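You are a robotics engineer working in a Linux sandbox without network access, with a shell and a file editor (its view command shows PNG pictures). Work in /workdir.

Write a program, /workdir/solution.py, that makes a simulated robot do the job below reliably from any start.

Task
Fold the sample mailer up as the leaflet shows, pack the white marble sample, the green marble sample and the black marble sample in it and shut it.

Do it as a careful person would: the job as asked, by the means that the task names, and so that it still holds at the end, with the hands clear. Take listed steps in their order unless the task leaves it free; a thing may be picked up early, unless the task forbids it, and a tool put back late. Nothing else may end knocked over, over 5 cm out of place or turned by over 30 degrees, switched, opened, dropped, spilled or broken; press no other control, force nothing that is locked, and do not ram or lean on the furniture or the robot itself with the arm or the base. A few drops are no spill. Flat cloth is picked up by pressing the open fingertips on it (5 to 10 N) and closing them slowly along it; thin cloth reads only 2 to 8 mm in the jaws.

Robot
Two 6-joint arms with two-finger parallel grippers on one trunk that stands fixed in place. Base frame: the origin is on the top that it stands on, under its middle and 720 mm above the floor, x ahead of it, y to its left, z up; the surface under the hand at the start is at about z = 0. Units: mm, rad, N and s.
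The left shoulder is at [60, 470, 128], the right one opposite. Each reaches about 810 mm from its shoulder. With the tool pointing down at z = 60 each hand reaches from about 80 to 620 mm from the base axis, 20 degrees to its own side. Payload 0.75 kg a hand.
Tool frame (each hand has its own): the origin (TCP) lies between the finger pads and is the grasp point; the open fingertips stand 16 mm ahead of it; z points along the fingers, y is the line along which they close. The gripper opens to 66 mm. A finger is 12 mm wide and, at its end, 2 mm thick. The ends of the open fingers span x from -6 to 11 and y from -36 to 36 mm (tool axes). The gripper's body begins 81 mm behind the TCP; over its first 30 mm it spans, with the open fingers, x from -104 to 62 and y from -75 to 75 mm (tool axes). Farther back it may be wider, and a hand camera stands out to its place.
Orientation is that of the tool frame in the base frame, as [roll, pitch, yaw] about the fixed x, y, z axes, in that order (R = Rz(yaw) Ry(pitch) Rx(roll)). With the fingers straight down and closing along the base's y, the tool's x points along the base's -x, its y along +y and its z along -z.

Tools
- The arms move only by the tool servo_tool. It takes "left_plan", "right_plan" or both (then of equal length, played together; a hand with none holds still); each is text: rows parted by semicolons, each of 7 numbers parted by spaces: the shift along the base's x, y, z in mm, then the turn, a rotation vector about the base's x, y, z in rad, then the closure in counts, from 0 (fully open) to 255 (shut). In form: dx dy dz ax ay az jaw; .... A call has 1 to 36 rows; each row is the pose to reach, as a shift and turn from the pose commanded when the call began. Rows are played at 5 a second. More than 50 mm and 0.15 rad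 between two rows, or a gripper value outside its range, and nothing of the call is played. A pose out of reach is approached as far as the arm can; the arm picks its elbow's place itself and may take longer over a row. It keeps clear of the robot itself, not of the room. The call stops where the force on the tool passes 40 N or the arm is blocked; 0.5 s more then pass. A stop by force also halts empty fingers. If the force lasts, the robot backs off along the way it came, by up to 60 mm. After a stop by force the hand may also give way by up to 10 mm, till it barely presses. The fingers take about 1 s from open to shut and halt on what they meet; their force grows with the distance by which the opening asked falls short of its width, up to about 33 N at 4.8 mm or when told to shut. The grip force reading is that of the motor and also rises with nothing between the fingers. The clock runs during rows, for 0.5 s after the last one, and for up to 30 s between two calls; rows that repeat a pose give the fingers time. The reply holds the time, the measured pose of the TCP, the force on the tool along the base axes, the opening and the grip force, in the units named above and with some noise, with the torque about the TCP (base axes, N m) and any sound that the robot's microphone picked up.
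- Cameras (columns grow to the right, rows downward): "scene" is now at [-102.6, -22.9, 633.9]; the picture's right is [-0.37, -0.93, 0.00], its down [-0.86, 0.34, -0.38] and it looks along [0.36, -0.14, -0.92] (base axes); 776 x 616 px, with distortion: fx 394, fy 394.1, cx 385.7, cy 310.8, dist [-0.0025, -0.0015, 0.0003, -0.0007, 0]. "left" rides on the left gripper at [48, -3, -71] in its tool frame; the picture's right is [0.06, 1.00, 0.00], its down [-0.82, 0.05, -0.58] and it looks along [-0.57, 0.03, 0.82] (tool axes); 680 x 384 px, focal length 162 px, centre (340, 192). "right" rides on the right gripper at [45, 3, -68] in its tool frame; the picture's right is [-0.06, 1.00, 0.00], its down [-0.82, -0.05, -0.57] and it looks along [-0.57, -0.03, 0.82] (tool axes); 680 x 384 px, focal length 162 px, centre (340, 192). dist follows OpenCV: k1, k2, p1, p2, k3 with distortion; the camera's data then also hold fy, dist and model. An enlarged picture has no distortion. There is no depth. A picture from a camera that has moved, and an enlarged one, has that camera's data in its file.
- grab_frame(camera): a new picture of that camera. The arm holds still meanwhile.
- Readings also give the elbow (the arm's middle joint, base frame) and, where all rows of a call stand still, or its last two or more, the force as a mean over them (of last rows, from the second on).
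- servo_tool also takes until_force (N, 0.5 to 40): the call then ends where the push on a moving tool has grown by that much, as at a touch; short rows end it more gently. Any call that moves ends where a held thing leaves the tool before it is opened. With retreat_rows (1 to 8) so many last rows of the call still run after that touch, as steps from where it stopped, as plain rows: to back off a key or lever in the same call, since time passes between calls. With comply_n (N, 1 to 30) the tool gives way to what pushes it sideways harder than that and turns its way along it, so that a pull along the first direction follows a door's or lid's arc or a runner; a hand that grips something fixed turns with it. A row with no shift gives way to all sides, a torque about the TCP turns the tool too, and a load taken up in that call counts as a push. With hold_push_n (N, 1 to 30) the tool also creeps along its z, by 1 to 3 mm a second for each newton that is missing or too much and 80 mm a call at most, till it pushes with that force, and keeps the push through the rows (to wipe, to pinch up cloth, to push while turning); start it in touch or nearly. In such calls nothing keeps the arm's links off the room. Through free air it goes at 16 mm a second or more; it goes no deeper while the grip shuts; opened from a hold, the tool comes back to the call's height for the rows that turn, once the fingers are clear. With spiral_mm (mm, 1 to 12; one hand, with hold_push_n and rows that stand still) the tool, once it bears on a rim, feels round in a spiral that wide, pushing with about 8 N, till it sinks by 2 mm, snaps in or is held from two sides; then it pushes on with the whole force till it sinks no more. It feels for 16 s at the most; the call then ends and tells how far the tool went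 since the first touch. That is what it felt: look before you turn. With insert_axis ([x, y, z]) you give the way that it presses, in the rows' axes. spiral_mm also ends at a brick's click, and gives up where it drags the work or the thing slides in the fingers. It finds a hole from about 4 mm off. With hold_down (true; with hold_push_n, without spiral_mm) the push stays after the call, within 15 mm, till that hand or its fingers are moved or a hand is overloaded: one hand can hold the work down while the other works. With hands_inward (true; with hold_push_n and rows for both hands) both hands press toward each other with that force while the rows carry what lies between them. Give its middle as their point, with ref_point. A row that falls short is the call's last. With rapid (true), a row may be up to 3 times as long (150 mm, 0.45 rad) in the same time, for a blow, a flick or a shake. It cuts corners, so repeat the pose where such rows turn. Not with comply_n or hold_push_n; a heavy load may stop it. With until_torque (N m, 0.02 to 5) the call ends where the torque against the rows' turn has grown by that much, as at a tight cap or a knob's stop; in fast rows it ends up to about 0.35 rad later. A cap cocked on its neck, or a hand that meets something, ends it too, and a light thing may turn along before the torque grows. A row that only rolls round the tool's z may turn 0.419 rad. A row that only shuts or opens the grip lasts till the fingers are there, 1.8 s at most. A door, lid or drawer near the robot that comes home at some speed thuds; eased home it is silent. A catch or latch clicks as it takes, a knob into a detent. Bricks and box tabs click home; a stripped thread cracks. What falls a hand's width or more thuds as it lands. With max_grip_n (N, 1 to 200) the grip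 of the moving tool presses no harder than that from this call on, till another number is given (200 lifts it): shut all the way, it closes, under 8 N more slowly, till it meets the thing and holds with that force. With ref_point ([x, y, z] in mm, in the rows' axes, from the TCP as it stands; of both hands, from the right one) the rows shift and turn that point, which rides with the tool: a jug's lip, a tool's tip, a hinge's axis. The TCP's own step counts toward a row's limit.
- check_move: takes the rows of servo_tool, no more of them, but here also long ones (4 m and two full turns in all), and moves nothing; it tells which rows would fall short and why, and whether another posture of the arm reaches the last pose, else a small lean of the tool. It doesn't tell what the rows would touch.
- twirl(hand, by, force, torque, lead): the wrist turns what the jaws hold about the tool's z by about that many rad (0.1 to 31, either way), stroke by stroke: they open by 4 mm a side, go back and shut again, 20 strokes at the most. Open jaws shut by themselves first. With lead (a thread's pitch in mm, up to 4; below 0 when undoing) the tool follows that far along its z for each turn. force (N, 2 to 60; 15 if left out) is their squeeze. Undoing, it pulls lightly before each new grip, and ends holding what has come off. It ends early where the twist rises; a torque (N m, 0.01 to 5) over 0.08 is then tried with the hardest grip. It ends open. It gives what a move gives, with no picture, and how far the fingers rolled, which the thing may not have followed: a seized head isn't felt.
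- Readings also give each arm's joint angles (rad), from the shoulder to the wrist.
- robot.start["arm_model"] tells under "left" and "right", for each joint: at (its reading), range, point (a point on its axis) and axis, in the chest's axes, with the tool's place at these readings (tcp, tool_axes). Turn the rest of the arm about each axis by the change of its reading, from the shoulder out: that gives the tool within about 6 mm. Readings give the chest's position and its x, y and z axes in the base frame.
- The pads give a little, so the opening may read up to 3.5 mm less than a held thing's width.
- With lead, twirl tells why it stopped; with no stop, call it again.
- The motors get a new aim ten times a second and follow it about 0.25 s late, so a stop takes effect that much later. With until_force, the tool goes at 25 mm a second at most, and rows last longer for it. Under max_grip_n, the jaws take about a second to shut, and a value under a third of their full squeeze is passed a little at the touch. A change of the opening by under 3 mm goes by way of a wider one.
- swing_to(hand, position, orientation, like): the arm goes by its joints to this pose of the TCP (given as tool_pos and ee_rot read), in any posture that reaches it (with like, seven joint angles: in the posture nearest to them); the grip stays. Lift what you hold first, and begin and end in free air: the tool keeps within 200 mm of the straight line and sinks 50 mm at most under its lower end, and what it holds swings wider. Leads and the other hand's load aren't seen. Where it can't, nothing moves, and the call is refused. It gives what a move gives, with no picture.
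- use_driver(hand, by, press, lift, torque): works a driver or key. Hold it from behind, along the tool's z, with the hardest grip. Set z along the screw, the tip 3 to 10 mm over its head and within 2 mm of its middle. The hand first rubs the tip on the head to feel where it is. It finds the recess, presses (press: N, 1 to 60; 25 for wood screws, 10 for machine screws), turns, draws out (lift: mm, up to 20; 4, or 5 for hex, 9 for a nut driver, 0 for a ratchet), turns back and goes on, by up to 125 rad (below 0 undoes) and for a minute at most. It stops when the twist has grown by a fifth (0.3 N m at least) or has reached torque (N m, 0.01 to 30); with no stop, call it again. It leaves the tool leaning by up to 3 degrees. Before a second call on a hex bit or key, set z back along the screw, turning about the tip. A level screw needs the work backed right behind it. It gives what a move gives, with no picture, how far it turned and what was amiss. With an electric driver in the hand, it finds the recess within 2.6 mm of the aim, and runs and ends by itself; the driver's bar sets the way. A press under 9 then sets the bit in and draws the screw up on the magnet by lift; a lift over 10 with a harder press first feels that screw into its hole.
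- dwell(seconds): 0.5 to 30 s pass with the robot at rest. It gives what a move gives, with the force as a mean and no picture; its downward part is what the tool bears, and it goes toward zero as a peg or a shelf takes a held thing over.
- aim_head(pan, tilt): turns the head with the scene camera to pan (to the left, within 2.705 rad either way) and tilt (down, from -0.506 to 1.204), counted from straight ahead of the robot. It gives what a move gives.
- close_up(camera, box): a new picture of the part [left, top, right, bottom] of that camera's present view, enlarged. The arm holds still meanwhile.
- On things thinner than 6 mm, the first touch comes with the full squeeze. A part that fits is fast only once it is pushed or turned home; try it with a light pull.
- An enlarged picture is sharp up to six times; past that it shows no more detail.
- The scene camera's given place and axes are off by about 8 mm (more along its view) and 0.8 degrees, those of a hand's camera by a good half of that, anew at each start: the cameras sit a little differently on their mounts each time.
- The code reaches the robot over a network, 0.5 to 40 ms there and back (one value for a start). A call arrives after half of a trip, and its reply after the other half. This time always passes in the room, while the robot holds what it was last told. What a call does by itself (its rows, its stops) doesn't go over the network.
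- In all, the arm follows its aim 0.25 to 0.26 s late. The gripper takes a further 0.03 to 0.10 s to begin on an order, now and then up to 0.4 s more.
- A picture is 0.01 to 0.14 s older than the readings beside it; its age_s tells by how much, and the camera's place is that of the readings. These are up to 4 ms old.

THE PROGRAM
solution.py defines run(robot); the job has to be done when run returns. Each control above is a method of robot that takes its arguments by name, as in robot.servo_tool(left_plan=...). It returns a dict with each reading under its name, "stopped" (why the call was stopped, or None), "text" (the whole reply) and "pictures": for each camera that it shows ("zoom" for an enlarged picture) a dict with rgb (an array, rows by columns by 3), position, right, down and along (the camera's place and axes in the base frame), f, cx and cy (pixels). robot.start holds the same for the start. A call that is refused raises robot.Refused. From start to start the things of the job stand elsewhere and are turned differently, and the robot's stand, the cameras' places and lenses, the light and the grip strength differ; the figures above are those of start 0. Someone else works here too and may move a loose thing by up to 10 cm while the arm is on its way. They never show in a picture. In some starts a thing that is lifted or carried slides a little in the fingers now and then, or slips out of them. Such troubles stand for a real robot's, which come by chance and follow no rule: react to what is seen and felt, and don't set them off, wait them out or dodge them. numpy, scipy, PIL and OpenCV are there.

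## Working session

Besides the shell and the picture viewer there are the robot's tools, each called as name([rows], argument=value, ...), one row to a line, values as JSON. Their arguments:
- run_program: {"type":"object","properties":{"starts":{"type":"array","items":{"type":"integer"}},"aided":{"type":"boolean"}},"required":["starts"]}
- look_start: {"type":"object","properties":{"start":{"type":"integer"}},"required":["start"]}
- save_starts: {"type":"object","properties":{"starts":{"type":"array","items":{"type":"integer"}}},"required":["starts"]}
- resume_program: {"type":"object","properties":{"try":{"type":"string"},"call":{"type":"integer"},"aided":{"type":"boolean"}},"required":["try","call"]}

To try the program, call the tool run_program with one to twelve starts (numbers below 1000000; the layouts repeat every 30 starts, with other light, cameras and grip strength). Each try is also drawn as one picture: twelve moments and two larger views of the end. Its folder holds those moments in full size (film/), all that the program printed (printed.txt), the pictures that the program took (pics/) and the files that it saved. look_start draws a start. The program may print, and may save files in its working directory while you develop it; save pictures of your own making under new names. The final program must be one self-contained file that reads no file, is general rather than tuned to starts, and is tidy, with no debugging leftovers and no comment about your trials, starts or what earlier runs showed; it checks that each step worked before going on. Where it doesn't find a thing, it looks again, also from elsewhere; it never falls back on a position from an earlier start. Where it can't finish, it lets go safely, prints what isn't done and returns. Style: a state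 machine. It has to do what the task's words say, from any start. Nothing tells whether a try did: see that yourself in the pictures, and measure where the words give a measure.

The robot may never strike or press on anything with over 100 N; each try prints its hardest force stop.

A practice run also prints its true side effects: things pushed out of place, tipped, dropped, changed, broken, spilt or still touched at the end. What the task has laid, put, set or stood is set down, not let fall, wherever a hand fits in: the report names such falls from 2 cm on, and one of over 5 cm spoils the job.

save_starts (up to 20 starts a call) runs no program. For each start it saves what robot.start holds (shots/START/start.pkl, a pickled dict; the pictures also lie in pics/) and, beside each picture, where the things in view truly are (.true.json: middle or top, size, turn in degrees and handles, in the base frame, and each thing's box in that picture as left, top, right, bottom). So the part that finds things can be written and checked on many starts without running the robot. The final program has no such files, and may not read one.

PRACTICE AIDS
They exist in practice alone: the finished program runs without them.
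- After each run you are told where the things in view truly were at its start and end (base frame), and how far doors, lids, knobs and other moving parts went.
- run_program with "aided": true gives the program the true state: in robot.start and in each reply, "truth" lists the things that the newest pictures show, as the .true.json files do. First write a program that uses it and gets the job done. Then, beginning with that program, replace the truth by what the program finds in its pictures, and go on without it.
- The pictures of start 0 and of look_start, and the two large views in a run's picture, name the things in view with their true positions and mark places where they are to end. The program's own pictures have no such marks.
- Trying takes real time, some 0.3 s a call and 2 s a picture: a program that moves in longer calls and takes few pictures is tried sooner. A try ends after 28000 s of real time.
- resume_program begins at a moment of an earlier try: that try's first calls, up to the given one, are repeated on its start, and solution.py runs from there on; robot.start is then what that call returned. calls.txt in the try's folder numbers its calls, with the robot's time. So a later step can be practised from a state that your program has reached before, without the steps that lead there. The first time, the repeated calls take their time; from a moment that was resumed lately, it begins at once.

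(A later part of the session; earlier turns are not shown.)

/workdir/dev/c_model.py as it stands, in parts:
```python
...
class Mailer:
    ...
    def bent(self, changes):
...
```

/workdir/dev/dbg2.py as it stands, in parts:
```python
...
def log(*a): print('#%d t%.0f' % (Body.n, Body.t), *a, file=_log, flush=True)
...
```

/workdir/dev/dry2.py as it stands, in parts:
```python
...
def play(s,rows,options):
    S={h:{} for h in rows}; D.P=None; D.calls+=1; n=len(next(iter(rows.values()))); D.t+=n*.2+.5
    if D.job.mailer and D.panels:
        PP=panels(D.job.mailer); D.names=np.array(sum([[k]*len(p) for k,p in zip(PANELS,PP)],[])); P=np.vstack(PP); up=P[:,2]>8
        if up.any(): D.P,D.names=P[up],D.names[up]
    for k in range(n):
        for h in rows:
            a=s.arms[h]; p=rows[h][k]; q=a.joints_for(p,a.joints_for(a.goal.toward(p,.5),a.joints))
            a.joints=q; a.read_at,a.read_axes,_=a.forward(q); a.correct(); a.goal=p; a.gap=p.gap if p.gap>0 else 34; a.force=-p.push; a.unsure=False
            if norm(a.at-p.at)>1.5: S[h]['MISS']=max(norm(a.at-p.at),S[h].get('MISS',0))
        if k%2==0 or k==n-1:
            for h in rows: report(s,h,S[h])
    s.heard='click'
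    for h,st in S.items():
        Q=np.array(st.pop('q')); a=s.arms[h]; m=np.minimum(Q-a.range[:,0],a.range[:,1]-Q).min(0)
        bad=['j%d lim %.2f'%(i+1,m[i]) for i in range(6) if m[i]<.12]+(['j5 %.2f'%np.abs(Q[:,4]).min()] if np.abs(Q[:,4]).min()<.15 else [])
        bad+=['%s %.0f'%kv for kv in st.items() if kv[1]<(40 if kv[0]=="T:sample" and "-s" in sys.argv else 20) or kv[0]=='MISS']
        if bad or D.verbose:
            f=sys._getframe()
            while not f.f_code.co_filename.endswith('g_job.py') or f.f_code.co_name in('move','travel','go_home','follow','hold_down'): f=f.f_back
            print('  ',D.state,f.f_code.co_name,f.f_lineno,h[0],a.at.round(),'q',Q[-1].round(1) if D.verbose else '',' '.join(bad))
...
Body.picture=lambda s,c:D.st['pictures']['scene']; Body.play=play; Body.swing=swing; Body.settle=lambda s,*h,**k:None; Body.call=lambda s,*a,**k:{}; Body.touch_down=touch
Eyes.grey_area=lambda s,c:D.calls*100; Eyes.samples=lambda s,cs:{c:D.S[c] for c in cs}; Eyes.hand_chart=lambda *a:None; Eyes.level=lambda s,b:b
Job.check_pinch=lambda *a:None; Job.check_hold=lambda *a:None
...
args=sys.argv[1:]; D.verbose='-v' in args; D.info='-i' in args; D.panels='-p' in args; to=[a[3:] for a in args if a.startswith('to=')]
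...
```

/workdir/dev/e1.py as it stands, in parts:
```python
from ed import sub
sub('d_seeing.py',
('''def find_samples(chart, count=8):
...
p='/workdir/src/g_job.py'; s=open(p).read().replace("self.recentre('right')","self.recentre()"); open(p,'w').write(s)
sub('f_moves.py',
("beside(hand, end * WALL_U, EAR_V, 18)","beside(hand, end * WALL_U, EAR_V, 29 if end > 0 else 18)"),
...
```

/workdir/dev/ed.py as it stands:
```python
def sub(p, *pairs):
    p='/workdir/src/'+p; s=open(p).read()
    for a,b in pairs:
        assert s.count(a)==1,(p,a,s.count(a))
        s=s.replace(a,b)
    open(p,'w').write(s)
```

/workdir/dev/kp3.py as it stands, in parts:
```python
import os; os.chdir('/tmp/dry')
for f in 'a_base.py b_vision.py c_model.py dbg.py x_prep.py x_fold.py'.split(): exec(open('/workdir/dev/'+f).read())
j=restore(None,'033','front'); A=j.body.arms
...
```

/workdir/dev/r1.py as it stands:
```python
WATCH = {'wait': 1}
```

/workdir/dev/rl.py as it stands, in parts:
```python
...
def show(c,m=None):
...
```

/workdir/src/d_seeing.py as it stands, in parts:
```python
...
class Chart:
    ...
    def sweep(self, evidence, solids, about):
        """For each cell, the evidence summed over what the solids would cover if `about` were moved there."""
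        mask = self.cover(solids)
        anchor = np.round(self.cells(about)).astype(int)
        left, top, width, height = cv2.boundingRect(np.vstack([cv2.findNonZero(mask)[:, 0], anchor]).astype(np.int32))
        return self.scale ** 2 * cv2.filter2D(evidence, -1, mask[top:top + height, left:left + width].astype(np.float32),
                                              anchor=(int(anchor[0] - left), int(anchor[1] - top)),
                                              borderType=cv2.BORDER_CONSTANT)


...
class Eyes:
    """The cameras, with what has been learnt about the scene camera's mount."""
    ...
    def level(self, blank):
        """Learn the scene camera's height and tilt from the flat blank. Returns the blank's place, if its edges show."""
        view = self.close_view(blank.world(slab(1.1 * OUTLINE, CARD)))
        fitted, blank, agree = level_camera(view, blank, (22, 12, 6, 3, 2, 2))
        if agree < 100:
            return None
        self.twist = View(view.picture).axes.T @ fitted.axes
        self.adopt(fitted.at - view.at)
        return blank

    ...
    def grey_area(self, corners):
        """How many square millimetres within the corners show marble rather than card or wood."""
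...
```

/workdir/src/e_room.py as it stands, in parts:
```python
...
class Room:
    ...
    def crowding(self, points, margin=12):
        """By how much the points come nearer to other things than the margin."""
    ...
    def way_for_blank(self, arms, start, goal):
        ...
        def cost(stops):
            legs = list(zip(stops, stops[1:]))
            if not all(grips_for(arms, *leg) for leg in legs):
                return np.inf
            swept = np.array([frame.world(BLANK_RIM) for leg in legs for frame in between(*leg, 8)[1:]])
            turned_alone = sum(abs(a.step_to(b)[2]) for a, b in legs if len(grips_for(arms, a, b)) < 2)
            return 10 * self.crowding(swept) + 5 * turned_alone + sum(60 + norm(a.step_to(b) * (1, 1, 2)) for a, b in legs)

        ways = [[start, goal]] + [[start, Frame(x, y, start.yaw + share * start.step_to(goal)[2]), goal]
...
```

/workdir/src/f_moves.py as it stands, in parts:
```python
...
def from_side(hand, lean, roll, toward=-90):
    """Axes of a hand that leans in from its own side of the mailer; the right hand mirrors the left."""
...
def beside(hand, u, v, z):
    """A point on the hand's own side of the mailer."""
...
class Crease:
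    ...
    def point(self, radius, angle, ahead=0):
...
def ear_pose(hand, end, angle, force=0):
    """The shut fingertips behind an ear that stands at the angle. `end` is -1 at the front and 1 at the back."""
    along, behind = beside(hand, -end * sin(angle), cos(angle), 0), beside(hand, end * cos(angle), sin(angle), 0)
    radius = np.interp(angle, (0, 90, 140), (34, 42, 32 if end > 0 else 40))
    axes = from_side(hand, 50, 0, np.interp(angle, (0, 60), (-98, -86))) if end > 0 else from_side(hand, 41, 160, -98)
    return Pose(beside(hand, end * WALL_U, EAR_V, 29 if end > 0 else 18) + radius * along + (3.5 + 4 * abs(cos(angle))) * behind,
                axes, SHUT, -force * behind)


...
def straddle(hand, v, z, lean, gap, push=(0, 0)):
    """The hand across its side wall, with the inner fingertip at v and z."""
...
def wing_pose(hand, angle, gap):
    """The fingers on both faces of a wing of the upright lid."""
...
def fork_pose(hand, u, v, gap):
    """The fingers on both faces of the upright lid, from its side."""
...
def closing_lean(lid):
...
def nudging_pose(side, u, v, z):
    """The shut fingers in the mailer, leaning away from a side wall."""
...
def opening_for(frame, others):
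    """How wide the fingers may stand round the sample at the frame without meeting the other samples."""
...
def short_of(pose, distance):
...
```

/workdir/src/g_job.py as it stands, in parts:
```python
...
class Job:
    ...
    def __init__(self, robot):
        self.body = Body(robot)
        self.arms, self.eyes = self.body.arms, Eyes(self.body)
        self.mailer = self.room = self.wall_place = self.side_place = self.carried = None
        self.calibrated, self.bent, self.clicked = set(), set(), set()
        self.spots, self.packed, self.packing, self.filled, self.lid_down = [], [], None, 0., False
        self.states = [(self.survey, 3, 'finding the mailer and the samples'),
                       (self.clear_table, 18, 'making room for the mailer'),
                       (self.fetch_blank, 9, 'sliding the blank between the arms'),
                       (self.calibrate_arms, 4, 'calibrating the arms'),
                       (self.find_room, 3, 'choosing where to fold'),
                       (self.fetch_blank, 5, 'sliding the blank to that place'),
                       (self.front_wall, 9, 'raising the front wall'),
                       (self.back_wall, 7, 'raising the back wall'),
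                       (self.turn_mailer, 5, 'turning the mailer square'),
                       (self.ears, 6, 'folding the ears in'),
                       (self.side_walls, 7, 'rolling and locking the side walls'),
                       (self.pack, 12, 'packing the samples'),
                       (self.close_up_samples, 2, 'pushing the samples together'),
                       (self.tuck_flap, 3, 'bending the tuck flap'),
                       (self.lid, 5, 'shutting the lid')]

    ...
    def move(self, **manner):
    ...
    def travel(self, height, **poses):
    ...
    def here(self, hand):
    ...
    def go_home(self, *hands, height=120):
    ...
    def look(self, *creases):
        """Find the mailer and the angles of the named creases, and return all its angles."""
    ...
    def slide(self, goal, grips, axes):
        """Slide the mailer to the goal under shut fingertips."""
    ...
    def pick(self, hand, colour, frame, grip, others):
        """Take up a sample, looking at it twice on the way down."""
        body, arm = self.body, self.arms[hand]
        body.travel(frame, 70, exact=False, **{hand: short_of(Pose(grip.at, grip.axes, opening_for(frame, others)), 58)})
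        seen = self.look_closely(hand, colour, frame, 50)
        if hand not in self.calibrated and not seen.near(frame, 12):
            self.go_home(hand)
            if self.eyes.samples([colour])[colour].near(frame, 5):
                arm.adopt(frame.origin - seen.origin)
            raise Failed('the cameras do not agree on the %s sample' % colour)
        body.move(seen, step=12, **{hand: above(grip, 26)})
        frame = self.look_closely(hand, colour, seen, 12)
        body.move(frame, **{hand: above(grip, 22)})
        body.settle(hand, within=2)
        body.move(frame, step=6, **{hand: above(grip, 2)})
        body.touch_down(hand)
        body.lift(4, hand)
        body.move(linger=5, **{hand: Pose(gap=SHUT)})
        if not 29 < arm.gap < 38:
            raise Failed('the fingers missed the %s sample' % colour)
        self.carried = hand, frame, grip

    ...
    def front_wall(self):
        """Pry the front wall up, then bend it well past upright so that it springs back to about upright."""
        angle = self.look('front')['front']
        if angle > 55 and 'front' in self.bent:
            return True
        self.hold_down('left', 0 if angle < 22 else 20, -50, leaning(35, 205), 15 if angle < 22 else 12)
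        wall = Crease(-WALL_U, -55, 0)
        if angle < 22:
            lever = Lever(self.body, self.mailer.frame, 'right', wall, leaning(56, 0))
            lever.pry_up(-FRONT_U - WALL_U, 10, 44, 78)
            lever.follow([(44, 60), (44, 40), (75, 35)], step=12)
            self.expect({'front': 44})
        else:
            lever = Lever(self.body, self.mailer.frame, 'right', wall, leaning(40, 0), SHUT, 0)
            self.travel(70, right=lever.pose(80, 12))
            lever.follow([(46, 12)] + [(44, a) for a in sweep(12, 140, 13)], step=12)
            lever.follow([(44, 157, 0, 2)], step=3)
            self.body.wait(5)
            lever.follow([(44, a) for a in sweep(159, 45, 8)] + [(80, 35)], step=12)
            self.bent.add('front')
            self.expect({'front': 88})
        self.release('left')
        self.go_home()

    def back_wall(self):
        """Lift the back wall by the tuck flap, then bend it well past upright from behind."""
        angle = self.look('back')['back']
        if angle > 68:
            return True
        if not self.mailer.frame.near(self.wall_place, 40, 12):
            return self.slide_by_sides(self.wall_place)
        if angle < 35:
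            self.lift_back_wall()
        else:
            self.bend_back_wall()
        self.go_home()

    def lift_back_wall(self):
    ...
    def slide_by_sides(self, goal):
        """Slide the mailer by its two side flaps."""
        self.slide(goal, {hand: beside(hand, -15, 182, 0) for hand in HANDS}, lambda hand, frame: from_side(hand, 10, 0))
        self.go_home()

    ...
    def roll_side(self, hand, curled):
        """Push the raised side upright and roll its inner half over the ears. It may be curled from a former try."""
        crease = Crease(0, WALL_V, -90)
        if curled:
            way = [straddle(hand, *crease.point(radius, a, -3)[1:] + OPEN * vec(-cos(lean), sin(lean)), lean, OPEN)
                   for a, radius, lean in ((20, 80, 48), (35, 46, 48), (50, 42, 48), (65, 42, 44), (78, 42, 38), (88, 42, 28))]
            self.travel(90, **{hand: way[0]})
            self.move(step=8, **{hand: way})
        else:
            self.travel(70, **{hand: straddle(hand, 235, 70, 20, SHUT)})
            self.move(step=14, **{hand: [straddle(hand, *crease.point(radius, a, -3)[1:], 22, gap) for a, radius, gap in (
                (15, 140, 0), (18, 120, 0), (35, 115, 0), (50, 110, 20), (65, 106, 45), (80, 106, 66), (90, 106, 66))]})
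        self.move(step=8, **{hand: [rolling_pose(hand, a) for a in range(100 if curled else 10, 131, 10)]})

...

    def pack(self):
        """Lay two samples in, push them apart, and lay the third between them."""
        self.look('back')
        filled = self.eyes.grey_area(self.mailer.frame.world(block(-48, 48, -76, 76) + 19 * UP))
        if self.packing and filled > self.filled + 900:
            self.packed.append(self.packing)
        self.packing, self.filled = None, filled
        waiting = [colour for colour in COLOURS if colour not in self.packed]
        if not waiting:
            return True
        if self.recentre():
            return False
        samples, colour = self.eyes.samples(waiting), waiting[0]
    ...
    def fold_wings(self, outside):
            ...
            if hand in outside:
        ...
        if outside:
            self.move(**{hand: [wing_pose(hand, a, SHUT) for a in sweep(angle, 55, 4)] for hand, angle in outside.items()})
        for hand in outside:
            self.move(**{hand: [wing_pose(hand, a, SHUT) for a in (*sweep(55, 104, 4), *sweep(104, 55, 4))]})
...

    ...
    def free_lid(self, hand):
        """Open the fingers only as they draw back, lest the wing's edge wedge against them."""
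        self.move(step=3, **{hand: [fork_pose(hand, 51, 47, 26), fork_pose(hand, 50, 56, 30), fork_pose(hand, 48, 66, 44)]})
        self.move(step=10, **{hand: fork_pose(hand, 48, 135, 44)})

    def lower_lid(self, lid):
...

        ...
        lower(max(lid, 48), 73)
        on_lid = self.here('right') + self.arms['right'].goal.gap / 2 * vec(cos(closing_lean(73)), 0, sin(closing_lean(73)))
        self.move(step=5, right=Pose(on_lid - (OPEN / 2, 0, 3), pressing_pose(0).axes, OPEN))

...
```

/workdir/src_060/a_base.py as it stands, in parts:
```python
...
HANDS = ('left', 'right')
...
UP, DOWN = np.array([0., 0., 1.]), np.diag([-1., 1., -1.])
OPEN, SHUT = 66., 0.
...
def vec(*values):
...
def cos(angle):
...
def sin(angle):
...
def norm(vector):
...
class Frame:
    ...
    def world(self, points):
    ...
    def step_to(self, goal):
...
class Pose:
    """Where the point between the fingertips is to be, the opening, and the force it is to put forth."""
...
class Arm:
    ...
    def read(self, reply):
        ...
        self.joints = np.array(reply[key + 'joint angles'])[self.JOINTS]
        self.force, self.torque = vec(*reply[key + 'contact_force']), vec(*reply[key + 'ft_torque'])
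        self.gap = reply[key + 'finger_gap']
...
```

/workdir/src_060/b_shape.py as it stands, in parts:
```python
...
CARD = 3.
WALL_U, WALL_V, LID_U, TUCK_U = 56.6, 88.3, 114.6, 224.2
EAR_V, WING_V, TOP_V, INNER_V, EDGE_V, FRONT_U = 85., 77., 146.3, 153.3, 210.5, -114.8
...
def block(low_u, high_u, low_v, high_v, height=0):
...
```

```bash
cd /workdir/dev; cat > /tmp/e.py <<'E'
from ed import sub
sub('d_seeing.py',("""        return self.scale ** 2 * cv2.filter2D(evidence, -1, mask[top:top + height, left:left + width].astype(np.float32),
                                              anchor=(int(anchor[0] - left), int(anchor[1] - top)),
""","""        kernel = mask[top:top + height, left:left + width].astype(np.float32)
        return self.scale ** 2 * cv2.filter2D(evidence, -1, kernel, anchor=(int(anchor[0] - left), int(anchor[1] - top)),
""".replace("return self.scale ** 2 * cv2.filter2D(evidence, -1, kernel, anchor=(int(anchor[0] - left), int(anchor[1] - top)),","return self.scale ** 2 * cv2.filter2D(evidence, -1, kernel, anchor=(anchor - (left, top)).tolist(),")),
("Learn the scene camera's height and tilt from the flat blank. Returns the blank's place, if its edges show.","Learn the scene camera's height and tilt from the flat blank. Returns its place, if its edges show."))
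sub('e_room.py',("""            return 10 * self.crowding(swept) + 5 * turned_alone + sum(60 + norm(a.step_to(b) * (1, 1, 2)) for a, b in legs)
""","""            length = sum(60 + norm(a.step_to(b) * (1, 1, 2)) for a, b in legs)
            return 10 * self.crowding(swept) + 5 * turned_alone + length
"""))
sub('f_moves.py',("""    return Pose(beside(hand, end * WALL_U, EAR_V, 29 if end > 0 else 18) + radius * along + (3.5 + 4 * abs(cos(angle))) * behind,
                axes, SHUT, -force * behind)
""","""    crease = beside(hand, end * WALL_U, EAR_V, 29 if end > 0 else 18)
    return Pose(crease + radius * along + (3.5 + 4 * abs(cos(angle))) * behind, axes, SHUT, -force * behind)
"""))
sub('g_job.py',("""        body.travel(frame, 70, exact=False, **{hand: short_of(Pose(grip.at, grip.axes, opening_for(frame, others)), 58)})
""","""        around = Pose(grip.at, grip.axes, opening_for(frame, others))
        body.travel(frame, 70, exact=False, **{hand: short_of(around, 58)})
"""),
("""        self.slide(goal, {hand: beside(hand, -15, 182, 0) for hand in HANDS}, lambda hand, frame: from_side(hand, 10, 0))
""","""        grips = {hand: beside(hand, -15, 182, 0) for hand in HANDS}
        self.slide(goal, grips, lambda hand, frame: from_side(hand, 10, 0))
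"""),
("""            way = [straddle(hand, *crease.point(radius, a, -3)[1:] + OPEN * vec(-cos(lean), sin(lean)), lean, OPEN)
                   for a, radius, lean in ((20, 80, 48), (35, 46, 48), (50, 42, 48), (65, 42, 44), (78, 42, 38), (88, 42, 28))]
""","""            stages = (20, 80, 48), (35, 46, 48), (50, 42, 48), (65, 42, 44), (78, 42, 38), (88, 42, 28)
            way = [straddle(hand, *crease.point(radius, a, -3)[1:] + OPEN * vec(-cos(lean), sin(lean)), lean, OPEN)
                   for a, radius, lean in stages]
"""),
("""            self.move(step=14, **{hand: [straddle(hand, *crease.point(radius, a, -3)[1:], 22, gap) for a, radius, gap in (
                (15, 140, 0), (18, 120, 0), (35, 115, 0), (50, 110, 20), (65, 106, 45), (80, 106, 66), (90, 106, 66))]})
""","""            self.move(step=14, **{hand: [straddle(hand, *crease.point(radius, a, -3)[1:], 22, gap)
                                         for a, radius, gap in stages]})
"""),
("""            self.travel(70, **{hand: straddle(hand, 235, 70, 20, SHUT)})
""","""            stages = ((15, 140, SHUT), (18, 120, SHUT), (35, 115, SHUT), (50, 110, 20), (65, 106, 45),
                      (80, 106, OPEN), (90, 106, OPEN))
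            self.travel(70, **{hand: straddle(hand, 235, 70, 20, SHUT)})
"""),
("""        self.look('back')
        for side in (1, -1):
            self.travel(85, left=nudging_pose(side, -10, 66, 40))
            self.move(step=5, left=[nudging_pose(side, *at) for at in ((0, 73, 26), (0, 73, 14), (0, 61, 14), (0, 62, 30))])
            self.move(left=nudging_pose(side, -10, 50, 85))
        self.go_home('left')
        return True
""","""        self.look('back')
        if 'samples' in self.worked and max(self.marble_between(67, 77), self.marble_between(-77, -67)) < 200:
            return True
        stages = (0, 73, 26), (0, 73, 14), (0, 61, 14), (0, 62, 30)
        for side in (1, -1):
            self.travel(85, left=nudging_pose(side, -10, 66, 40))
            self.move(step=5, left=[nudging_pose(side, *stage) for stage in stages])
            self.move(left=nudging_pose(side, -10, 50, 85))
        self.worked.add('samples')
        self.go_home('left')
"""),
("""        filled = self.eyes.grey_area(self.mailer.frame.world(block(-48, 48, -76, 76) + 19 * UP))
""","""        filled = self.marble_between(-76, 76)
"""),
("""    def pack(self):
""","""    def marble_between(self, low_v, high_v):
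        \"\"\"How many square millimetres of marble show in a strip of the mailer.\"\"\"
        return self.eyes.grey_area(self.mailer.frame.world(block(-48, 48, low_v, high_v) + (CARD + 16) * UP))

    def pack(self):
"""),
("(self.close_up_samples, 2,","(self.close_up_samples, 4,"),
("self.calibrated, self.bent, self.clicked","self.calibrated, self.worked, self.clicked"),
("'front' in self.bent","'front' in self.worked"),("self.bent.add('front')","self.worked.add('front')"),
("""            self.move(**{hand: [wing_pose(hand, a, SHUT) for a in sweep(angle, 55, 4)] for hand, angle in outside.items()})
""","""            self.move(**{hand: [wing_pose(hand, a, SHUT) for a in sweep(outside[hand], 55, 4)] for hand in outside})
"""),
("""        self.move(step=3, **{hand: [fork_pose(hand, 51, 47, 26), fork_pose(hand, 50, 56, 30), fork_pose(hand, 48, 66, 44)]})
""","""        self.move(step=3, **{hand: [fork_pose(hand, *stage) for stage in ((51, 47, 26), (50, 56, 30), (48, 66, 44))]})
"""),
("""        on_lid = self.here('right') + self.arms['right'].goal.gap / 2 * vec(cos(closing_lean(73)), 0, sin(closing_lean(73)))
""","""        lean = closing_lean(73)
        on_lid = self.here('right') + self.arms['right'].goal.gap / 2 * vec(cos(lean), 0, sin(lean))
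"""))
E
PYTHONPATH=. python3 /tmp/e.py; sed -i 's/^Eyes.grey_area=lambda s,c:D.calls\*100;/Eyes.grey_area=lambda s,c:D.calls*100*(D.state=="pack");/' dry2.py; python3 dry2.py -i 0 | tail -4 | cut -c1-120; python3 t136.py | head -1 | cut -c1-60; cd ..; awk 'length>120{print FILENAME":"FNR": "length}' src/*.py; cat >> dev/dbg2.py <<'E'
_ga = Eyes.grey_area
def _g(s, c):
    a = _ga(s, c); log('  grey %.0f' % a); return a
Eyes.grey_area = _g
E
./mk dbg2.py r1.py; python3 - <<'E'
import ast,re
s=''.join(open(f).read() for f in sorted(__import__('glob').glob('/workdir/src/[a-g]_*.py')))
t=ast.parse(s)
names=[n.name for n in ast.walk(t) if isinstance(n,(ast.FunctionDef,ast.ClassDef))]+[x.id for n in t.body if isinstance(n,ast.Assign) for g in n.targets for x in ast.walk(g) if isinstance(x,ast.Name)]
print('once:',[n for n in names if len(re.findall(r'\b%s\b'%n,s))<2])
for f in ast.walk(t):
    if isinstance(f,ast.FunctionDef):
        st={x.id for x in ast.walk(f) if isinstance(x,ast.Name) and isinstance(x.ctx,ast.Store)}|{a.arg for a in f.args.args}; ld={x.id for x in ast.walk(f) if isinstance(x,ast.Name) and isinstance(x.ctx,ast.Load)}
        u=st-ld-{'_','self'}
        if u: print(f.name,u)
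at={x.attr for x in ast.walk(t) if isinstance(x,ast.Attribute) and isinstance(x.ctx,ast.Store)}-{x.attr for x in ast.walk(t) if isinstance(x,ast.Attribute) and isinstance(x.ctx,ast.Load)}; print(at)
E
```

```text
   pack pick 167 l [ 52. 262.   7.] q  T:sample 18
   pack pick 169 l [ 52. 262.  11.] q  T:sample 18
   pick left black [112. 266.   0.] yaw 90 z [ 0.1  0.  -1. ] strain 0
   calls 349 t 849
3196.875 [ 0.34 -0.03  4.9 ] {'x': np.float64(176.9118255837
once: []
{'torque'}
```

```bash
cd /workdir/dev; PYTHONPATH=. python3 - <<'E'
from ed import sub
sub('a_base.py',("self.force, self.torque = vec(*reply[key + 'contact_force']), vec(*reply[key + 'ft_torque'])","self.force = vec(*reply[key + 'contact_force'])"))
E
cd ..; grep -n "\.torque" dev/dbg2.py src/*; ./mk dbg2.py r1.py; cp -r src src_065
```

```text
(no output)
```

run_program(starts=[130,132,136,140,141,142,143,144,145,146,147,149], aided=true)

```text
start 130: the program ran to its end; ended at 1171 s after 706 calls; force stops 0; side effects: none; picture: runs/066_start130/film.png
truly, at the start (base frame, mm): sample mailer middle [133.0, -282.0, 2.0], turned -85.0 degrees; marble sample middle [186.0, -36.0, 8.0], turned -23.0 degrees; sample mailer inside top [137.0, -281.0, 3.0], turned -85.0 degrees; marble sample middle [299.0, 44.0, 8.0], turned 48.0 degrees; marble sample middle [145.0, 108.0, 8.0], turned -71.0 degrees; tumbler barrel middle [415.0, 425.0, 50.0], turned -90.0 degrees; thumb nut middle [395.0, 315.0, 8.0], turned 90.0 degrees; barrel lid middle [295.0, 315.0, 13.0], turned -90.0 degrees; tumbler frame middle [365.0, 663.0, 48.0], turned -90.0 degrees; leaflet middle [628.0, 640.0, 133.0], turned -90.0 degrees; sample mailer right lid wing middle [310.0, -366.0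, 2.0], turned to 0.0 degrees (shut 90.0, open 0.0); sample mailer right back ear middle [226.0, -384.0, 2.0], turned to 0.0 degrees (shut 90.0, open 0.0); sample mailer lid middle [302.0, -268.0, 2.0], turned to -0.0 degrees (shut 90.0, open 0.0); leaflet middle [561.0, -265.0, 133.0], turned -79.0 degrees; sample mailer tuck flap middle [381.0, -261.0, 2.0], turned to -0.0 degrees (shut 90.0, open 0.0); sample mailer right inner wall middle [147.0, -463.0, 2.0], turned to 0.0 degrees (shut 90.0, open 0.0)
truly, at the end (base frame, mm): sample mailer middle [205.0, -6.0, 2.0], turned -87.0 degrees; sample mailer inside top [209.0, -6.0, 3.0], turned -87.0 degrees; barrel lid middle [295.0, 315.0, 13.0], turned -90.0 degrees; tumbler barrel middle [415.0, 425.0, 50.0], turned -90.0 degrees; thumb nut middle [395.0, 315.0, 8.0], turned 90.0 degrees; bearing block middle [240.0, 585.0, 14.0], turned -93.0 degrees; bearing block middle [240.0, 645.0, 14.0], turned -80.0 degrees; leaflet middle [561.0, -265.0, 133.0], turned -79.0 degrees; sample mailer left wall top middle [201.0, 79.0, 60.0], turned to 80.0 degrees (shut 90.0, open 0.0); bearing block middle [240.0, 705.0, 14.0], turned -98.0 degrees; sample mailer left outer wall middle [201.0, 82.0, 31.0], turned to 89.6 degrees (shut 90.0, open 0.0); tumbler frame middle [365.0, 663.0, 48.0], turned -90.0 degrees; sample mailer left inner wall middle [201.0, 75.0, 32.0], turned to 99.2 degrees (shut 90.0, open 0.0); sample mailer left front ear middle [169.0, 77.0, 30.0], turned to 89.5 degrees (shut 90.0, open 0.0); sample mailer left lid wing middle [205.0, 67.0, 36.0], turned to 100.0 degrees (shut 90.0, open 0.0); sample mailer right wall top middle [209.0, -91.0, 60.0], turned to 81.9 degrees (shut 90.0, open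 0.0)
truly, parts that move: sample mailer right lid wing turns from 90 (shut) to 0 (open) degrees: 0 at the start, -0.8 to 167.1 on the way, 99.9 at the end; sample mailer right back ear turns from 90 (shut) to 0 (open) degrees: 0 at the start, -21.2 to 133.3 on the way, 89.5 at the end; sample mailer lid turns from 90 (shut) to 0 (open) degrees: -0 at the start, -0.6 to 94.1 on the way, 94 at the end; sample mailer tuck flap turns from 90 (shut) to 0 (open) degrees: -0 at the start, -4.8 to 113.6 on the way, 85.2 at the end; sample mailer right inner wall turns from 90 (shut) to 0 (open) degrees: 0 at the start, 0 to 109.1 on the way, 97.3 at the end; sample mailer right wall top turns from 90 (shut) to 0 (open) degrees: 0 at the start, -0.2 to 98 on the way, 81.9 at the end; sample mailer right outer wall turns from 90 (shut) to 0 (open) degrees: -0 at the start, -0.2 to 90.3 on the way, 89.6 at the end; sample mailer back wall turns from 90 (shut) to 0 (open) degrees: -0 at the start, -0 to 145.6 on the way, 88.4 at the end
The mailer is folded, packed and shut.

start 132: the program ran to its end; ended at 1252 s after 779 calls; force stops 0; side effects: none; picture: runs/066_start132/film.png
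truly, at the start (base frame, mm): sample mailer middle [76.0, -232.0, 2.0], turned -107.0 degrees; marble sample middle [140.0, 18.0, 8.0], turned -151.0 degrees; sample mailer inside top [79.0, -234.0, 3.0], turned -107.0 degrees; marble sample middle [283.0, 76.0, 8.0], turned 125.0 degrees; marble sample middle [452.0, 37.0, 8.0], turned 167.0 degrees; tumbler barrel middle [415.0, 425.0, 50.0], turned -90.0 degrees; sample mailer right lid wing middle [210.0, -376.0, 2.0], turned to 0.0 degrees (shut 90.0, open 0.0); sample mailer tuck flap middle [314.0, -306.0, 2.0], turned to -0.0 degrees (shut 90.0, open 0.0); thumb nut middle [395.0, 315.0, 8.0], turned 90.0 degrees; sample mailer lid middle [238.0, -282.0, 2.0], turned to -0.0 degrees (shut 90.0, open 0.0); barrel lid middle [295.0, 315.0, 13.0], turned -90.0 degrees; bearing block middle [240.0, 585.0, 14.0], turned -93.0 degrees; leaflet middle [520.0, -271.0, 133.0], turned -86.0 degrees; sample mailer right back ear middle [124.0, -362.0, 2.0], turned to 0.0 degrees (shut 90.0, open 0.0); tumbler frame middle [365.0, 663.0, 48.0], turned -90.0 degrees; leaflet middle [629.0, 640.0, 133.0], turned -90.0 degrees
truly, at the end (base frame, mm): sample mailer middle [204.0, -5.0, 2.0], turned -89.0 degrees; sample mailer inside top [208.0, -5.0, 3.0], turned -89.0 degrees; barrel lid middle [295.0, 315.0, 13.0], turned -90.0 degrees; tumbler barrel middle [415.0, 425.0, 50.0], turned -90.0 degrees; bearing block middle [240.0, 585.0, 14.0], turned -93.0 degrees; thumb nut middle [395.0, 315.0, 8.0], turned 90.0 degrees; bearing block middle [240.0, 645.0, 14.0], turned -80.0 degrees; leaflet middle [520.0, -271.0, 133.0], turned -86.0 degrees; sample mailer left wall top middle [202.0, 80.0, 60.0], turned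 to 79.4 degrees (shut 90.0, open 0.0); bearing block middle [240.0, 705.0, 14.0], turned -98.0 degrees; sample mailer left outer wall middle [202.0, 83.0, 31.0], turned to 89.6 degrees (shut 90.0, open 0.0); tumbler frame middle [365.0, 663.0, 48.0], turned -90.0 degrees; sample mailer left inner wall middle [202.0, 76.0, 32.0], turned to 99.7 degrees (shut 90.0, open 0.0); sample mailer left front ear middle [169.0, 79.0, 30.0], turned to 89.5 degrees (shut 90.0, open 0.0); sample mailer left lid wing middle [206.0, 68.0, 36.0], turned to 99.0 degrees (shut 90.0, open 0.0); sample mailer right wall top middle [206.0, -91.0, 60.0], turned to 81.5 degrees (shut 90.0, open 0.0)
truly, parts that move: sample mailer right lid wing turns from 90 (shut) to 0 (open) degrees: 0 at the start, -1.9 to 166.5 on the way, 99.5 at the end; sample mailer tuck flap turns from 90 (shut) to 0 (open) degrees: -0 at the start, -6.8 to 114.6 on the way, 84.8 at the end; sample mailer lid turns from 90 (shut) to 0 (open) degrees: -0 at the start, -0.2 to 94.4 on the way, 94.3 at the end; sample mailer right back ear turns from 90 (shut) to 0 (open) degrees: 0 at the start, -14.9 to 131.8 on the way, 89.5 at the end; sample mailer back wall turns from 90 (shut) to 0 (open) degrees: -0 at the start, -0 to 143.3 on the way, 88.1 at the end; sample mailer left inner wall turns from 90 (shut) to 0 (open) degrees: 0 at the start, 0 to 110.1 on the way, 99.7 at the end; sample mailer left wall top turns from 90 (shut) to 0 (open) degrees: 0 at the start, -0.3 to 89 on the way, 79.4 at the end; sample mailer left back ear turns from 90 (shut) to 0 (open) degrees: 0 at the start, -14.9 to 124.7 on the way, 89.5 at the end
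The mailer is folded, packed and shut.

start 136: the program ran to its end; ended at 1225 s after 734 calls; force stops 0; side effects: none; picture: runs/066_start136/film.png
truly, at the start (base frame, mm): sample mailer middle [192.0, -247.0, 2.0], turned -122.0 degrees; marble sample middle [230.0, 10.0, 8.0], turned 22.0 degrees; sample mailer inside top [196.0, -249.0, 3.0], turned -122.0 degrees; marble sample middle [364.0, -67.0, 8.0], turned -74.0 degrees; marble sample middle [333.0, 32.0, 8.0], turned 60.0 degrees; sample mailer left inner wall middle [289.0, -93.0, 2.0], turned to 0.0 degrees (shut 90.0, open 0.0); sample mailer left wall top middle [272.0, -120.0, 2.0], turned to 0.0 degrees (shut 90.0, open 0.0); sample mailer left outer wall middle [255.0, -148.0, 2.0], turned to -0.0 degrees (shut 90.0, open 0.0); sample mailer left front ear middle [180.0, -109.0, 2.0], turned to -0.0 degrees (shut 90.0, open 0.0); sample mailer left back ear middle [322.0, -199.0, 2.0], turned to 0.0 degrees (shut 90.0, open 0.0); sample mailer lid middle [335.0, -337.0, 2.0], turned to -0.0 degrees (shut 90.0, open 0.0); sample mailer right lid wing middle [284.0, -421.0, 2.0], turned to 0.0 degrees (shut 90.0, open 0.0); sample mailer front wall middle [120.0, -201.0, 2.0], turned to 0.0 degrees (shut 90.0, open 0.0); sample mailer back wall middle [265.0, -293.0, 2.0], turned to -0.0 degrees (shut 90.0, open 0.0); sample mailer tuck flap middle [403.0, -380.0, 2.0], turned to -0.0 degrees (shut 90.0, open 0.0); sample mailer right back ear middle [205.0, -385.0, 2.0], turned to 0.0 degrees (shut 90.0, open 0.0)
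truly, at the end (base frame, mm): sample mailer middle [217.0, -2.0, 2.0], turned -88.0 degrees; sample mailer inside top [221.0, -2.0, 3.0], turned -88.0 degrees; barrel lid middle [295.0, 315.0, 13.0], turned -90.0 degrees; tumbler barrel middle [415.0, 425.0, 50.0], turned -90.0 degrees; bearing block middle [240.0, 585.0, 14.0], turned -93.0 degrees; thumb nut middle [395.0, 315.0, 8.0], turned 90.0 degrees; bearing block middle [240.0, 645.0, 14.0], turned -80.0 degrees; sample mailer left wall top middle [214.0, 83.0, 60.0], turned to 79.6 degrees (shut 90.0, open 0.0); sample mailer left outer wall middle [214.0, 87.0, 31.0], turned to 89.6 degrees (shut 90.0, open 0.0); sample mailer left inner wall middle [214.0, 79.0, 32.0], turned to 99.6 degrees (shut 90.0, open 0.0); bearing block middle [240.0, 705.0, 14.0], turned -98.0 degrees; sample mailer left front ear middle [182.0, 82.0, 30.0], turned to 89.5 degrees (shut 90.0, open 0.0); sample mailer left lid wing middle [218.0, 71.0, 36.0], turned to 100.2 degrees (shut 90.0, open 0.0); tumbler frame middle [365.0, 663.0, 48.0], turned -90.0 degrees; sample mailer right wall top middle [220.0, -87.0, 60.0], turned to 81.3 degrees (shut 90.0, open 0.0); sample mailer right outer wall middle [220.0, -90.0, 31.0], turned to 89.6 degrees (shut 90.0, open 0.0)
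truly, parts that move: sample mailer left inner wall turns from 90 (shut) to 0 (open) degrees: 0 at the start, 0 to 110.8 on the way, 99.6 at the end; sample mailer left wall top turns from 90 (shut) to 0 (open) degrees: 0 at the start, -0.3 to 94.1 on the way, 79.6 at the end; sample mailer left outer wall turns from 90 (shut) to 0 (open) degrees: -0 at the start, -0.1 to 90.3 on the way, 89.6 at the end; sample mailer left front ear turns from 90 (shut) to 0 (open) degrees: -0 at the start, -67.5 to 137.9 on the way, 89.5 at the end; sample mailer left back ear turns from 90 (shut) to 0 (open) degrees: 0 at the start, -24.4 to 131.4 on the way, 89.5 at the end; sample mailer lid turns from 90 (shut) to 0 (open) degrees: -0 at the start, -0.3 to 93.7 on the way, 93.6 at the end; sample mailer right lid wing turns from 90 (shut) to 0 (open) degrees: 0 at the start, -3 to 169 on the way, 99.3 at the end; sample mailer front wall turns from 90 (shut) to 0 (open) degrees: 0 at the start, 0 to 157.7 on the way, 88.7 at the end
The mailer is folded, packed and shut.

start 140: the program ran to its end; ended at 1218 s after 713 calls; force stops 0; side effects: none; picture: runs/066_start140/film.png
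truly, at the start (base frame, mm): sample mailer middle [69.0, -249.0, 2.0], turned -60.0 degrees; marble sample middle [228.0, 50.0, 8.0], turned 114.0 degrees; sample mailer inside top [72.0, -247.0, 3.0], turned -60.0 degrees; marble sample middle [354.0, -76.0, 8.0], turned -54.0 degrees; marble sample middle [344.0, 34.0, 8.0], turned 149.0 degrees; tumbler barrel middle [415.0, 425.0, 50.0], turned -90.0 degrees; thumb nut middle [395.0, 315.0, 8.0], turned 90.0 degrees; sample mailer right inner wall middle [159.0, -407.0, 2.0], turned to 0.0 degrees (shut 90.0, open 0.0); barrel lid middle [295.0, 315.0, 13.0], turned -90.0 degrees; bearing block middle [240.0, 585.0, 14.0], turned -93.0 degrees; sample mailer right wall top middle [143.0, -379.0, 2.0], turned to 0.0 degrees (shut 90.0, open 0.0); sample mailer right back ear middle [196.0, -303.0, 2.0], turned to 0.0 degrees (shut 90.0, open 0.0); tumbler frame middle [365.0, 663.0, 48.0], turned -90.0 degrees; leaflet middle [629.0, 640.0, 133.0], turned -90.0 degrees; sample mailer right lid wing middle [266.0, -250.0, 2.0], turned to 0.0 degrees (shut 90.0, open 0.0); sample mailer right outer wall middle [127.0, -351.0, 2.0], turned to -0.0 degrees (shut 90.0, open 0.0)
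truly, at the end (base frame, mm): sample mailer middle [218.0, -3.0, 2.0], turned -91.0 degrees; sample mailer inside top [222.0, -3.0, 3.0], turned -91.0 degrees; barrel lid middle [295.0, 315.0, 13.0], turned -90.0 degrees; tumbler barrel middle [415.0, 425.0, 50.0], turned -90.0 degrees; bearing block middle [240.0, 585.0, 14.0], turned -93.0 degrees; thumb nut middle [395.0, 315.0, 8.0], turned 90.0 degrees; bearing block middle [240.0, 645.0, 14.0], turned -80.0 degrees; sample mailer left wall top middle [220.0, 82.0, 60.0], turned to 82.2 degrees (shut 90.0, open 0.0); leaflet middle [561.0, -257.0, 133.0], turned -83.0 degrees; bearing block middle [240.0, 705.0, 14.0], turned -98.0 degrees; sample mailer left outer wall middle [220.0, 85.0, 31.0], turned to 89.5 degrees (shut 90.0, open 0.0); tumbler frame middle [365.0, 663.0, 48.0], turned -90.0 degrees; sample mailer left front ear middle [186.0, 82.0, 31.0], turned to 89.5 degrees (shut 90.0, open 0.0); sample mailer left inner wall middle [219.0, 78.0, 32.0], turned to 97.1 degrees (shut 90.0, open 0.0); sample mailer left lid wing middle [223.0, 70.0, 36.0], turned to 99.9 degrees (shut 90.0, open 0.0); sample mailer right wall top middle [217.0, -89.0, 60.0], turned to 81.3 degrees (shut 90.0, open 0.0)
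truly, parts that move: sample mailer right inner wall turns from 90 (shut) to 0 (open) degrees: 0 at the start, -0.1 to 110 on the way, 97.9 at the end; sample mailer right wall top turns from 90 (shut) to 0 (open) degrees: 0 at the start, -0.2 to 98.7 on the way, 81.3 at the end; sample mailer right back ear turns from 90 (shut) to 0 (open) degrees: 0 at the start, -18.9 to 129.3 on the way, 89.5 at the end; sample mailer right lid wing turns from 90 (shut) to 0 (open) degrees: 0 at the start, -2 to 166.9 on the way, 99.8 at the end; sample mailer right outer wall turns from 90 (shut) to 0 (open) degrees: -0 at the start, -0.2 to 90.3 on the way, 89.6 at the end; sample mailer right front ear turns from 90 (shut) to 0 (open) degrees: -0 at the start, -36.3 to 136.2 on the way, 89.5 at the end; sample mailer left lid wing turns from 90 (shut) to 0 (open) degrees: 0 at the start, -4.1 to 171 on the way, 99.9 at the end; sample mailer tuck flap turns from 90 (shut) to 0 (open) degrees: -0 at the start, -7.5 to 112.6 on the way, 85 at the end
The mailer is folded, packed and shut.

start 141: the program ran to its end; ended at 1078 s after 651 calls; force stops 0; side effects: none; picture: runs/066_start141/film.png
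truly, at the start (base frame, mm): sample mailer middle [117.0, -240.0, 2.0], turned -100.0 degrees; marble sample middle [357.0, -85.0, 8.0], turned -18.0 degrees; sample mailer inside top [121.0, -241.0, 3.0], turned -100.0 degrees; marble sample middle [98.0, 36.0, 8.0], turned 167.0 degrees; marble sample middle [240.0, -90.0, 8.0], turned 0.0 degrees; tumbler barrel middle [415.0, 425.0, 50.0], turned -90.0 degrees; thumb nut middle [395.0, 315.0, 8.0], turned 90.0 degrees; barrel lid middle [295.0, 315.0, 13.0], turned -90.0 degrees; tumbler frame middle [365.0, 663.0, 48.0], turned -90.0 degrees; leaflet middle [628.0, 640.0, 133.0], turned -90.0 degrees; sample mailer right lid wing middle [267.0, -368.0, 2.0], turned to 0.0 degrees (shut 90.0, open 0.0); bearing block middle [240.0, 705.0, 14.0], turned -98.0 degrees; sample mailer right back ear middle [180.0, -364.0, 2.0], turned to 0.0 degrees (shut 90.0, open 0.0); sample mailer lid middle [284.0, -271.0, 2.0], turned to -0.0 degrees (shut 90.0, open 0.0); sample mailer tuck flap middle [363.0, -286.0, 2.0], turned to -0.0 degrees (shut 90.0, open 0.0); sample mailer back wall middle [202.0, -256.0, 2.0], turned to -0.0 degrees (shut 90.0, open 0.0)
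truly, at the end (base frame, mm): sample mailer middle [207.0, 29.0, 2.0], turned -84.0 degrees; marble sample middle [58.0, 267.0, 8.0], turned 95.0 degrees; sample mailer inside top [211.0, 29.0, 3.0], turned -84.0 degrees; marble sample middle [-2.0, 269.0, 8.0], turned 95.0 degrees; marble sample middle [122.0, 265.0, 8.0], turned 94.0 degrees; barrel lid middle [295.0, 315.0, 13.0], turned -90.0 degrees; tumbler barrel middle [415.0, 425.0, 50.0], turned -90.0 degrees; bearing block middle [240.0, 585.0, 14.0], turned -93.0 degrees; thumb nut middle [395.0, 315.0, 8.0], turned 90.0 degrees; sample mailer left lid wing middle [267.0, 134.0, 114.0], turned to 0.3 degrees (shut 90.0, open 0.0); sample mailer left inner wall middle [187.0, 209.0, 3.0], turned to 0.1 degrees (shut 90.0, open 0.0); sample mailer left wall top middle [190.0, 178.0, 2.0], turned to 0.5 degrees (shut 90.0, open 0.0); bearing block middle [240.0, 645.0, 14.0], turned -80.0 degrees; sample mailer left back ear middle [233.0, 124.0, 32.0], turned to 74.2 degrees (shut 90.0, open 0.0); sample mailer left outer wall middle [194.0, 145.0, 2.0], turned to 0.7 degrees (shut 90.0, open 0.0); sample mailer left front ear middle [164.0, 114.0, 30.0], turned to 78.5 degrees (shut 90.0, open 0.0)
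truly, parts that move: sample mailer right lid wing turns from 90 (shut) to 0 (open) degrees: 0 at the start, 0 to 0.4 on the way, 0.3 at the end; sample mailer right back ear turns from 90 (shut) to 0 (open) degrees: 0 at the start, -20.8 to 132.5 on the way, 80.4 at the end; sample mailer lid turns from 90 (shut) to 0 (open) degrees: -0 at the start, -0.5 to 7.4 on the way, 1.3 at the end; sample mailer tuck flap turns from 90 (shut) to 0 (open) degrees: -0 at the start, -4.5 to 30.2 on the way, 3.8 at the end; sample mailer back wall turns from 90 (shut) to 0 (open) degrees: -0 at the start, -0.1 to 145.5 on the way, 81.9 at the end; sample mailer right wall top turns from 90 (shut) to 0 (open) degrees: 0 at the start, -0.3 to 98.8 on the way, 58 at the end; sample mailer right outer wall turns from 90 (shut) to 0 (open) degrees: -0 at the start, -0.1 to 90.6 on the way, 51.6 at the end; sample mailer left lid wing turns from 90 (shut) to 0 (open) degrees: 0 at the start, 0 to 0.4 on the way, 0.3 at the end
Not done: rolling and locking the side walls; packing the samples; pushing the samples together; bending the tuck flap; shutting the lid (a hand was stopped: the right hand fell short).

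start 142: the program ran to its end; ended at 1546 s after 1022 calls; force stops 2, the hardest at 41 N; side effects: none; picture: runs/066_start142/film.png
truly, at the start (base frame, mm): sample mailer middle [35.0, -254.0, 2.0], turned -93.0 degrees; marble sample middle [123.0, 72.0, 8.0], turned -91.0 degrees; sample mailer inside top [39.0, -254.0, 3.0], turned -93.0 degrees; marble sample middle [320.0, -77.0, 8.0], turned -84.0 degrees; marble sample middle [233.0, 37.0, 8.0], turned -48.0 degrees; sample mailer right lid wing middle [199.0, -362.0, 2.0], turned to 0.0 degrees (shut 90.0, open 0.0); sample mailer tuck flap middle [284.0, -268.0, 2.0], turned to -0.0 degrees (shut 90.0, open 0.0); sample mailer lid middle [204.0, -264.0, 2.0], turned to -0.0 degrees (shut 90.0, open 0.0); sample mailer left lid wing middle [210.0, -166.0, 2.0], turned to 0.0 degrees (shut 90.0, open 0.0); sample mailer right back ear middle [113.0, -369.0, 2.0], turned to 0.0 degrees (shut 90.0, open 0.0); sample mailer back wall middle [120.0, -259.0, 2.0], turned to -0.0 degrees (shut 90.0, open 0.0); sample mailer left back ear middle [125.0, -149.0, 2.0], turned to 0.0 degrees (shut 90.0, open 0.0); sample mailer left inner wall middle [45.0, -73.0, 2.0], turned to 0.0 degrees (shut 90.0, open 0.0); sample mailer left wall top middle [43.0, -105.0, 2.0], turned to 0.0 degrees (shut 90.0, open 0.0); sample mailer right outer wall middle [28.0, -372.0, 2.0], turned to -0.0 degrees (shut 90.0, open 0.0); sample mailer right wall top middle [26.0, -404.0, 2.0], turned to 0.0 degrees (shut 90.0, open 0.0)
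truly, at the end (base frame, mm): sample mailer middle [227.0, 1.0, 2.0], turned -87.0 degrees; sample mailer inside top [231.0, 1.0, 3.0], turned -87.0 degrees; barrel lid middle [295.0, 315.0, 13.0], turned -90.0 degrees; tumbler barrel middle [415.0, 425.0, 50.0], turned -90.0 degrees; bearing block middle [240.0, 585.0, 14.0], turned -93.0 degrees; thumb nut middle [395.0, 315.0, 8.0], turned 90.0 degrees; bearing block middle [240.0, 645.0, 14.0], turned -80.0 degrees; sample mailer left wall top middle [222.0, 86.0, 60.0], turned to 80.9 degrees (shut 90.0, open 0.0); sample mailer left outer wall middle [221.0, 89.0, 31.0], turned to 89.6 degrees (shut 90.0, open 0.0); bearing block middle [240.0, 705.0, 14.0], turned -98.0 degrees; sample mailer left inner wall middle [222.0, 82.0, 32.0], turned to 98.3 degrees (shut 90.0, open 0.0); sample mailer left lid wing middle [224.0, 75.0, 36.0], turned to 98.8 degrees (shut 90.0, open 0.0); tumbler frame middle [365.0, 663.0, 48.0], turned -90.0 degrees; sample mailer right wall top middle [231.0, -84.0, 60.0], turned to 83.2 degrees (shut 90.0, open 0.0); sample mailer right outer wall middle [232.0, -88.0, 31.0], turned to 89.5 degrees (shut 90.0, open 0.0); sample mailer right inner wall middle [231.0, -80.0, 32.0], turned to 96.1 degrees (shut 90.0, open 0.0)
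truly, parts that move: sample mailer right lid wing turns from 90 (shut) to 0 (open) degrees: 0 at the start, -2.1 to 165.1 on the way, 98.8 at the end; sample mailer tuck flap turns from 90 (shut) to 0 (open) degrees: -0 at the start, -5.6 to 116.4 on the way, 86.4 at the end; sample mailer lid turns from 90 (shut) to 0 (open) degrees: -0 at the start, -0.6 to 93 on the way, 93 at the end; sample mailer left lid wing turns from 90 (shut) to 0 (open) degrees: 0 at the start, -3.3 to 167.4 on the way, 98.8 at the end; sample mailer right back ear turns from 90 (shut) to 0 (open) degrees: 0 at the start, -28.1 to 124.1 on the way, 89.5 at the end; sample mailer back wall turns from 90 (shut) to 0 (open) degrees: -0 at the start, -0.1 to 148.5 on the way, 89.4 at the end; sample mailer left back ear turns from 90 (shut) to 0 (open) degrees: 0 at the start, -28.1 to 132 on the way, 89.5 at the end; sample mailer left inner wall turns from 90 (shut) to 0 (open) degrees: 0 at the start, 0 to 109.5 on the way, 98.3 at the end
The mailer is folded, packed and shut.

start 143: the program ran to its end; ended at 1172 s after 687 calls; force stops 0; side effects: none; picture: runs/066_start143/film.png
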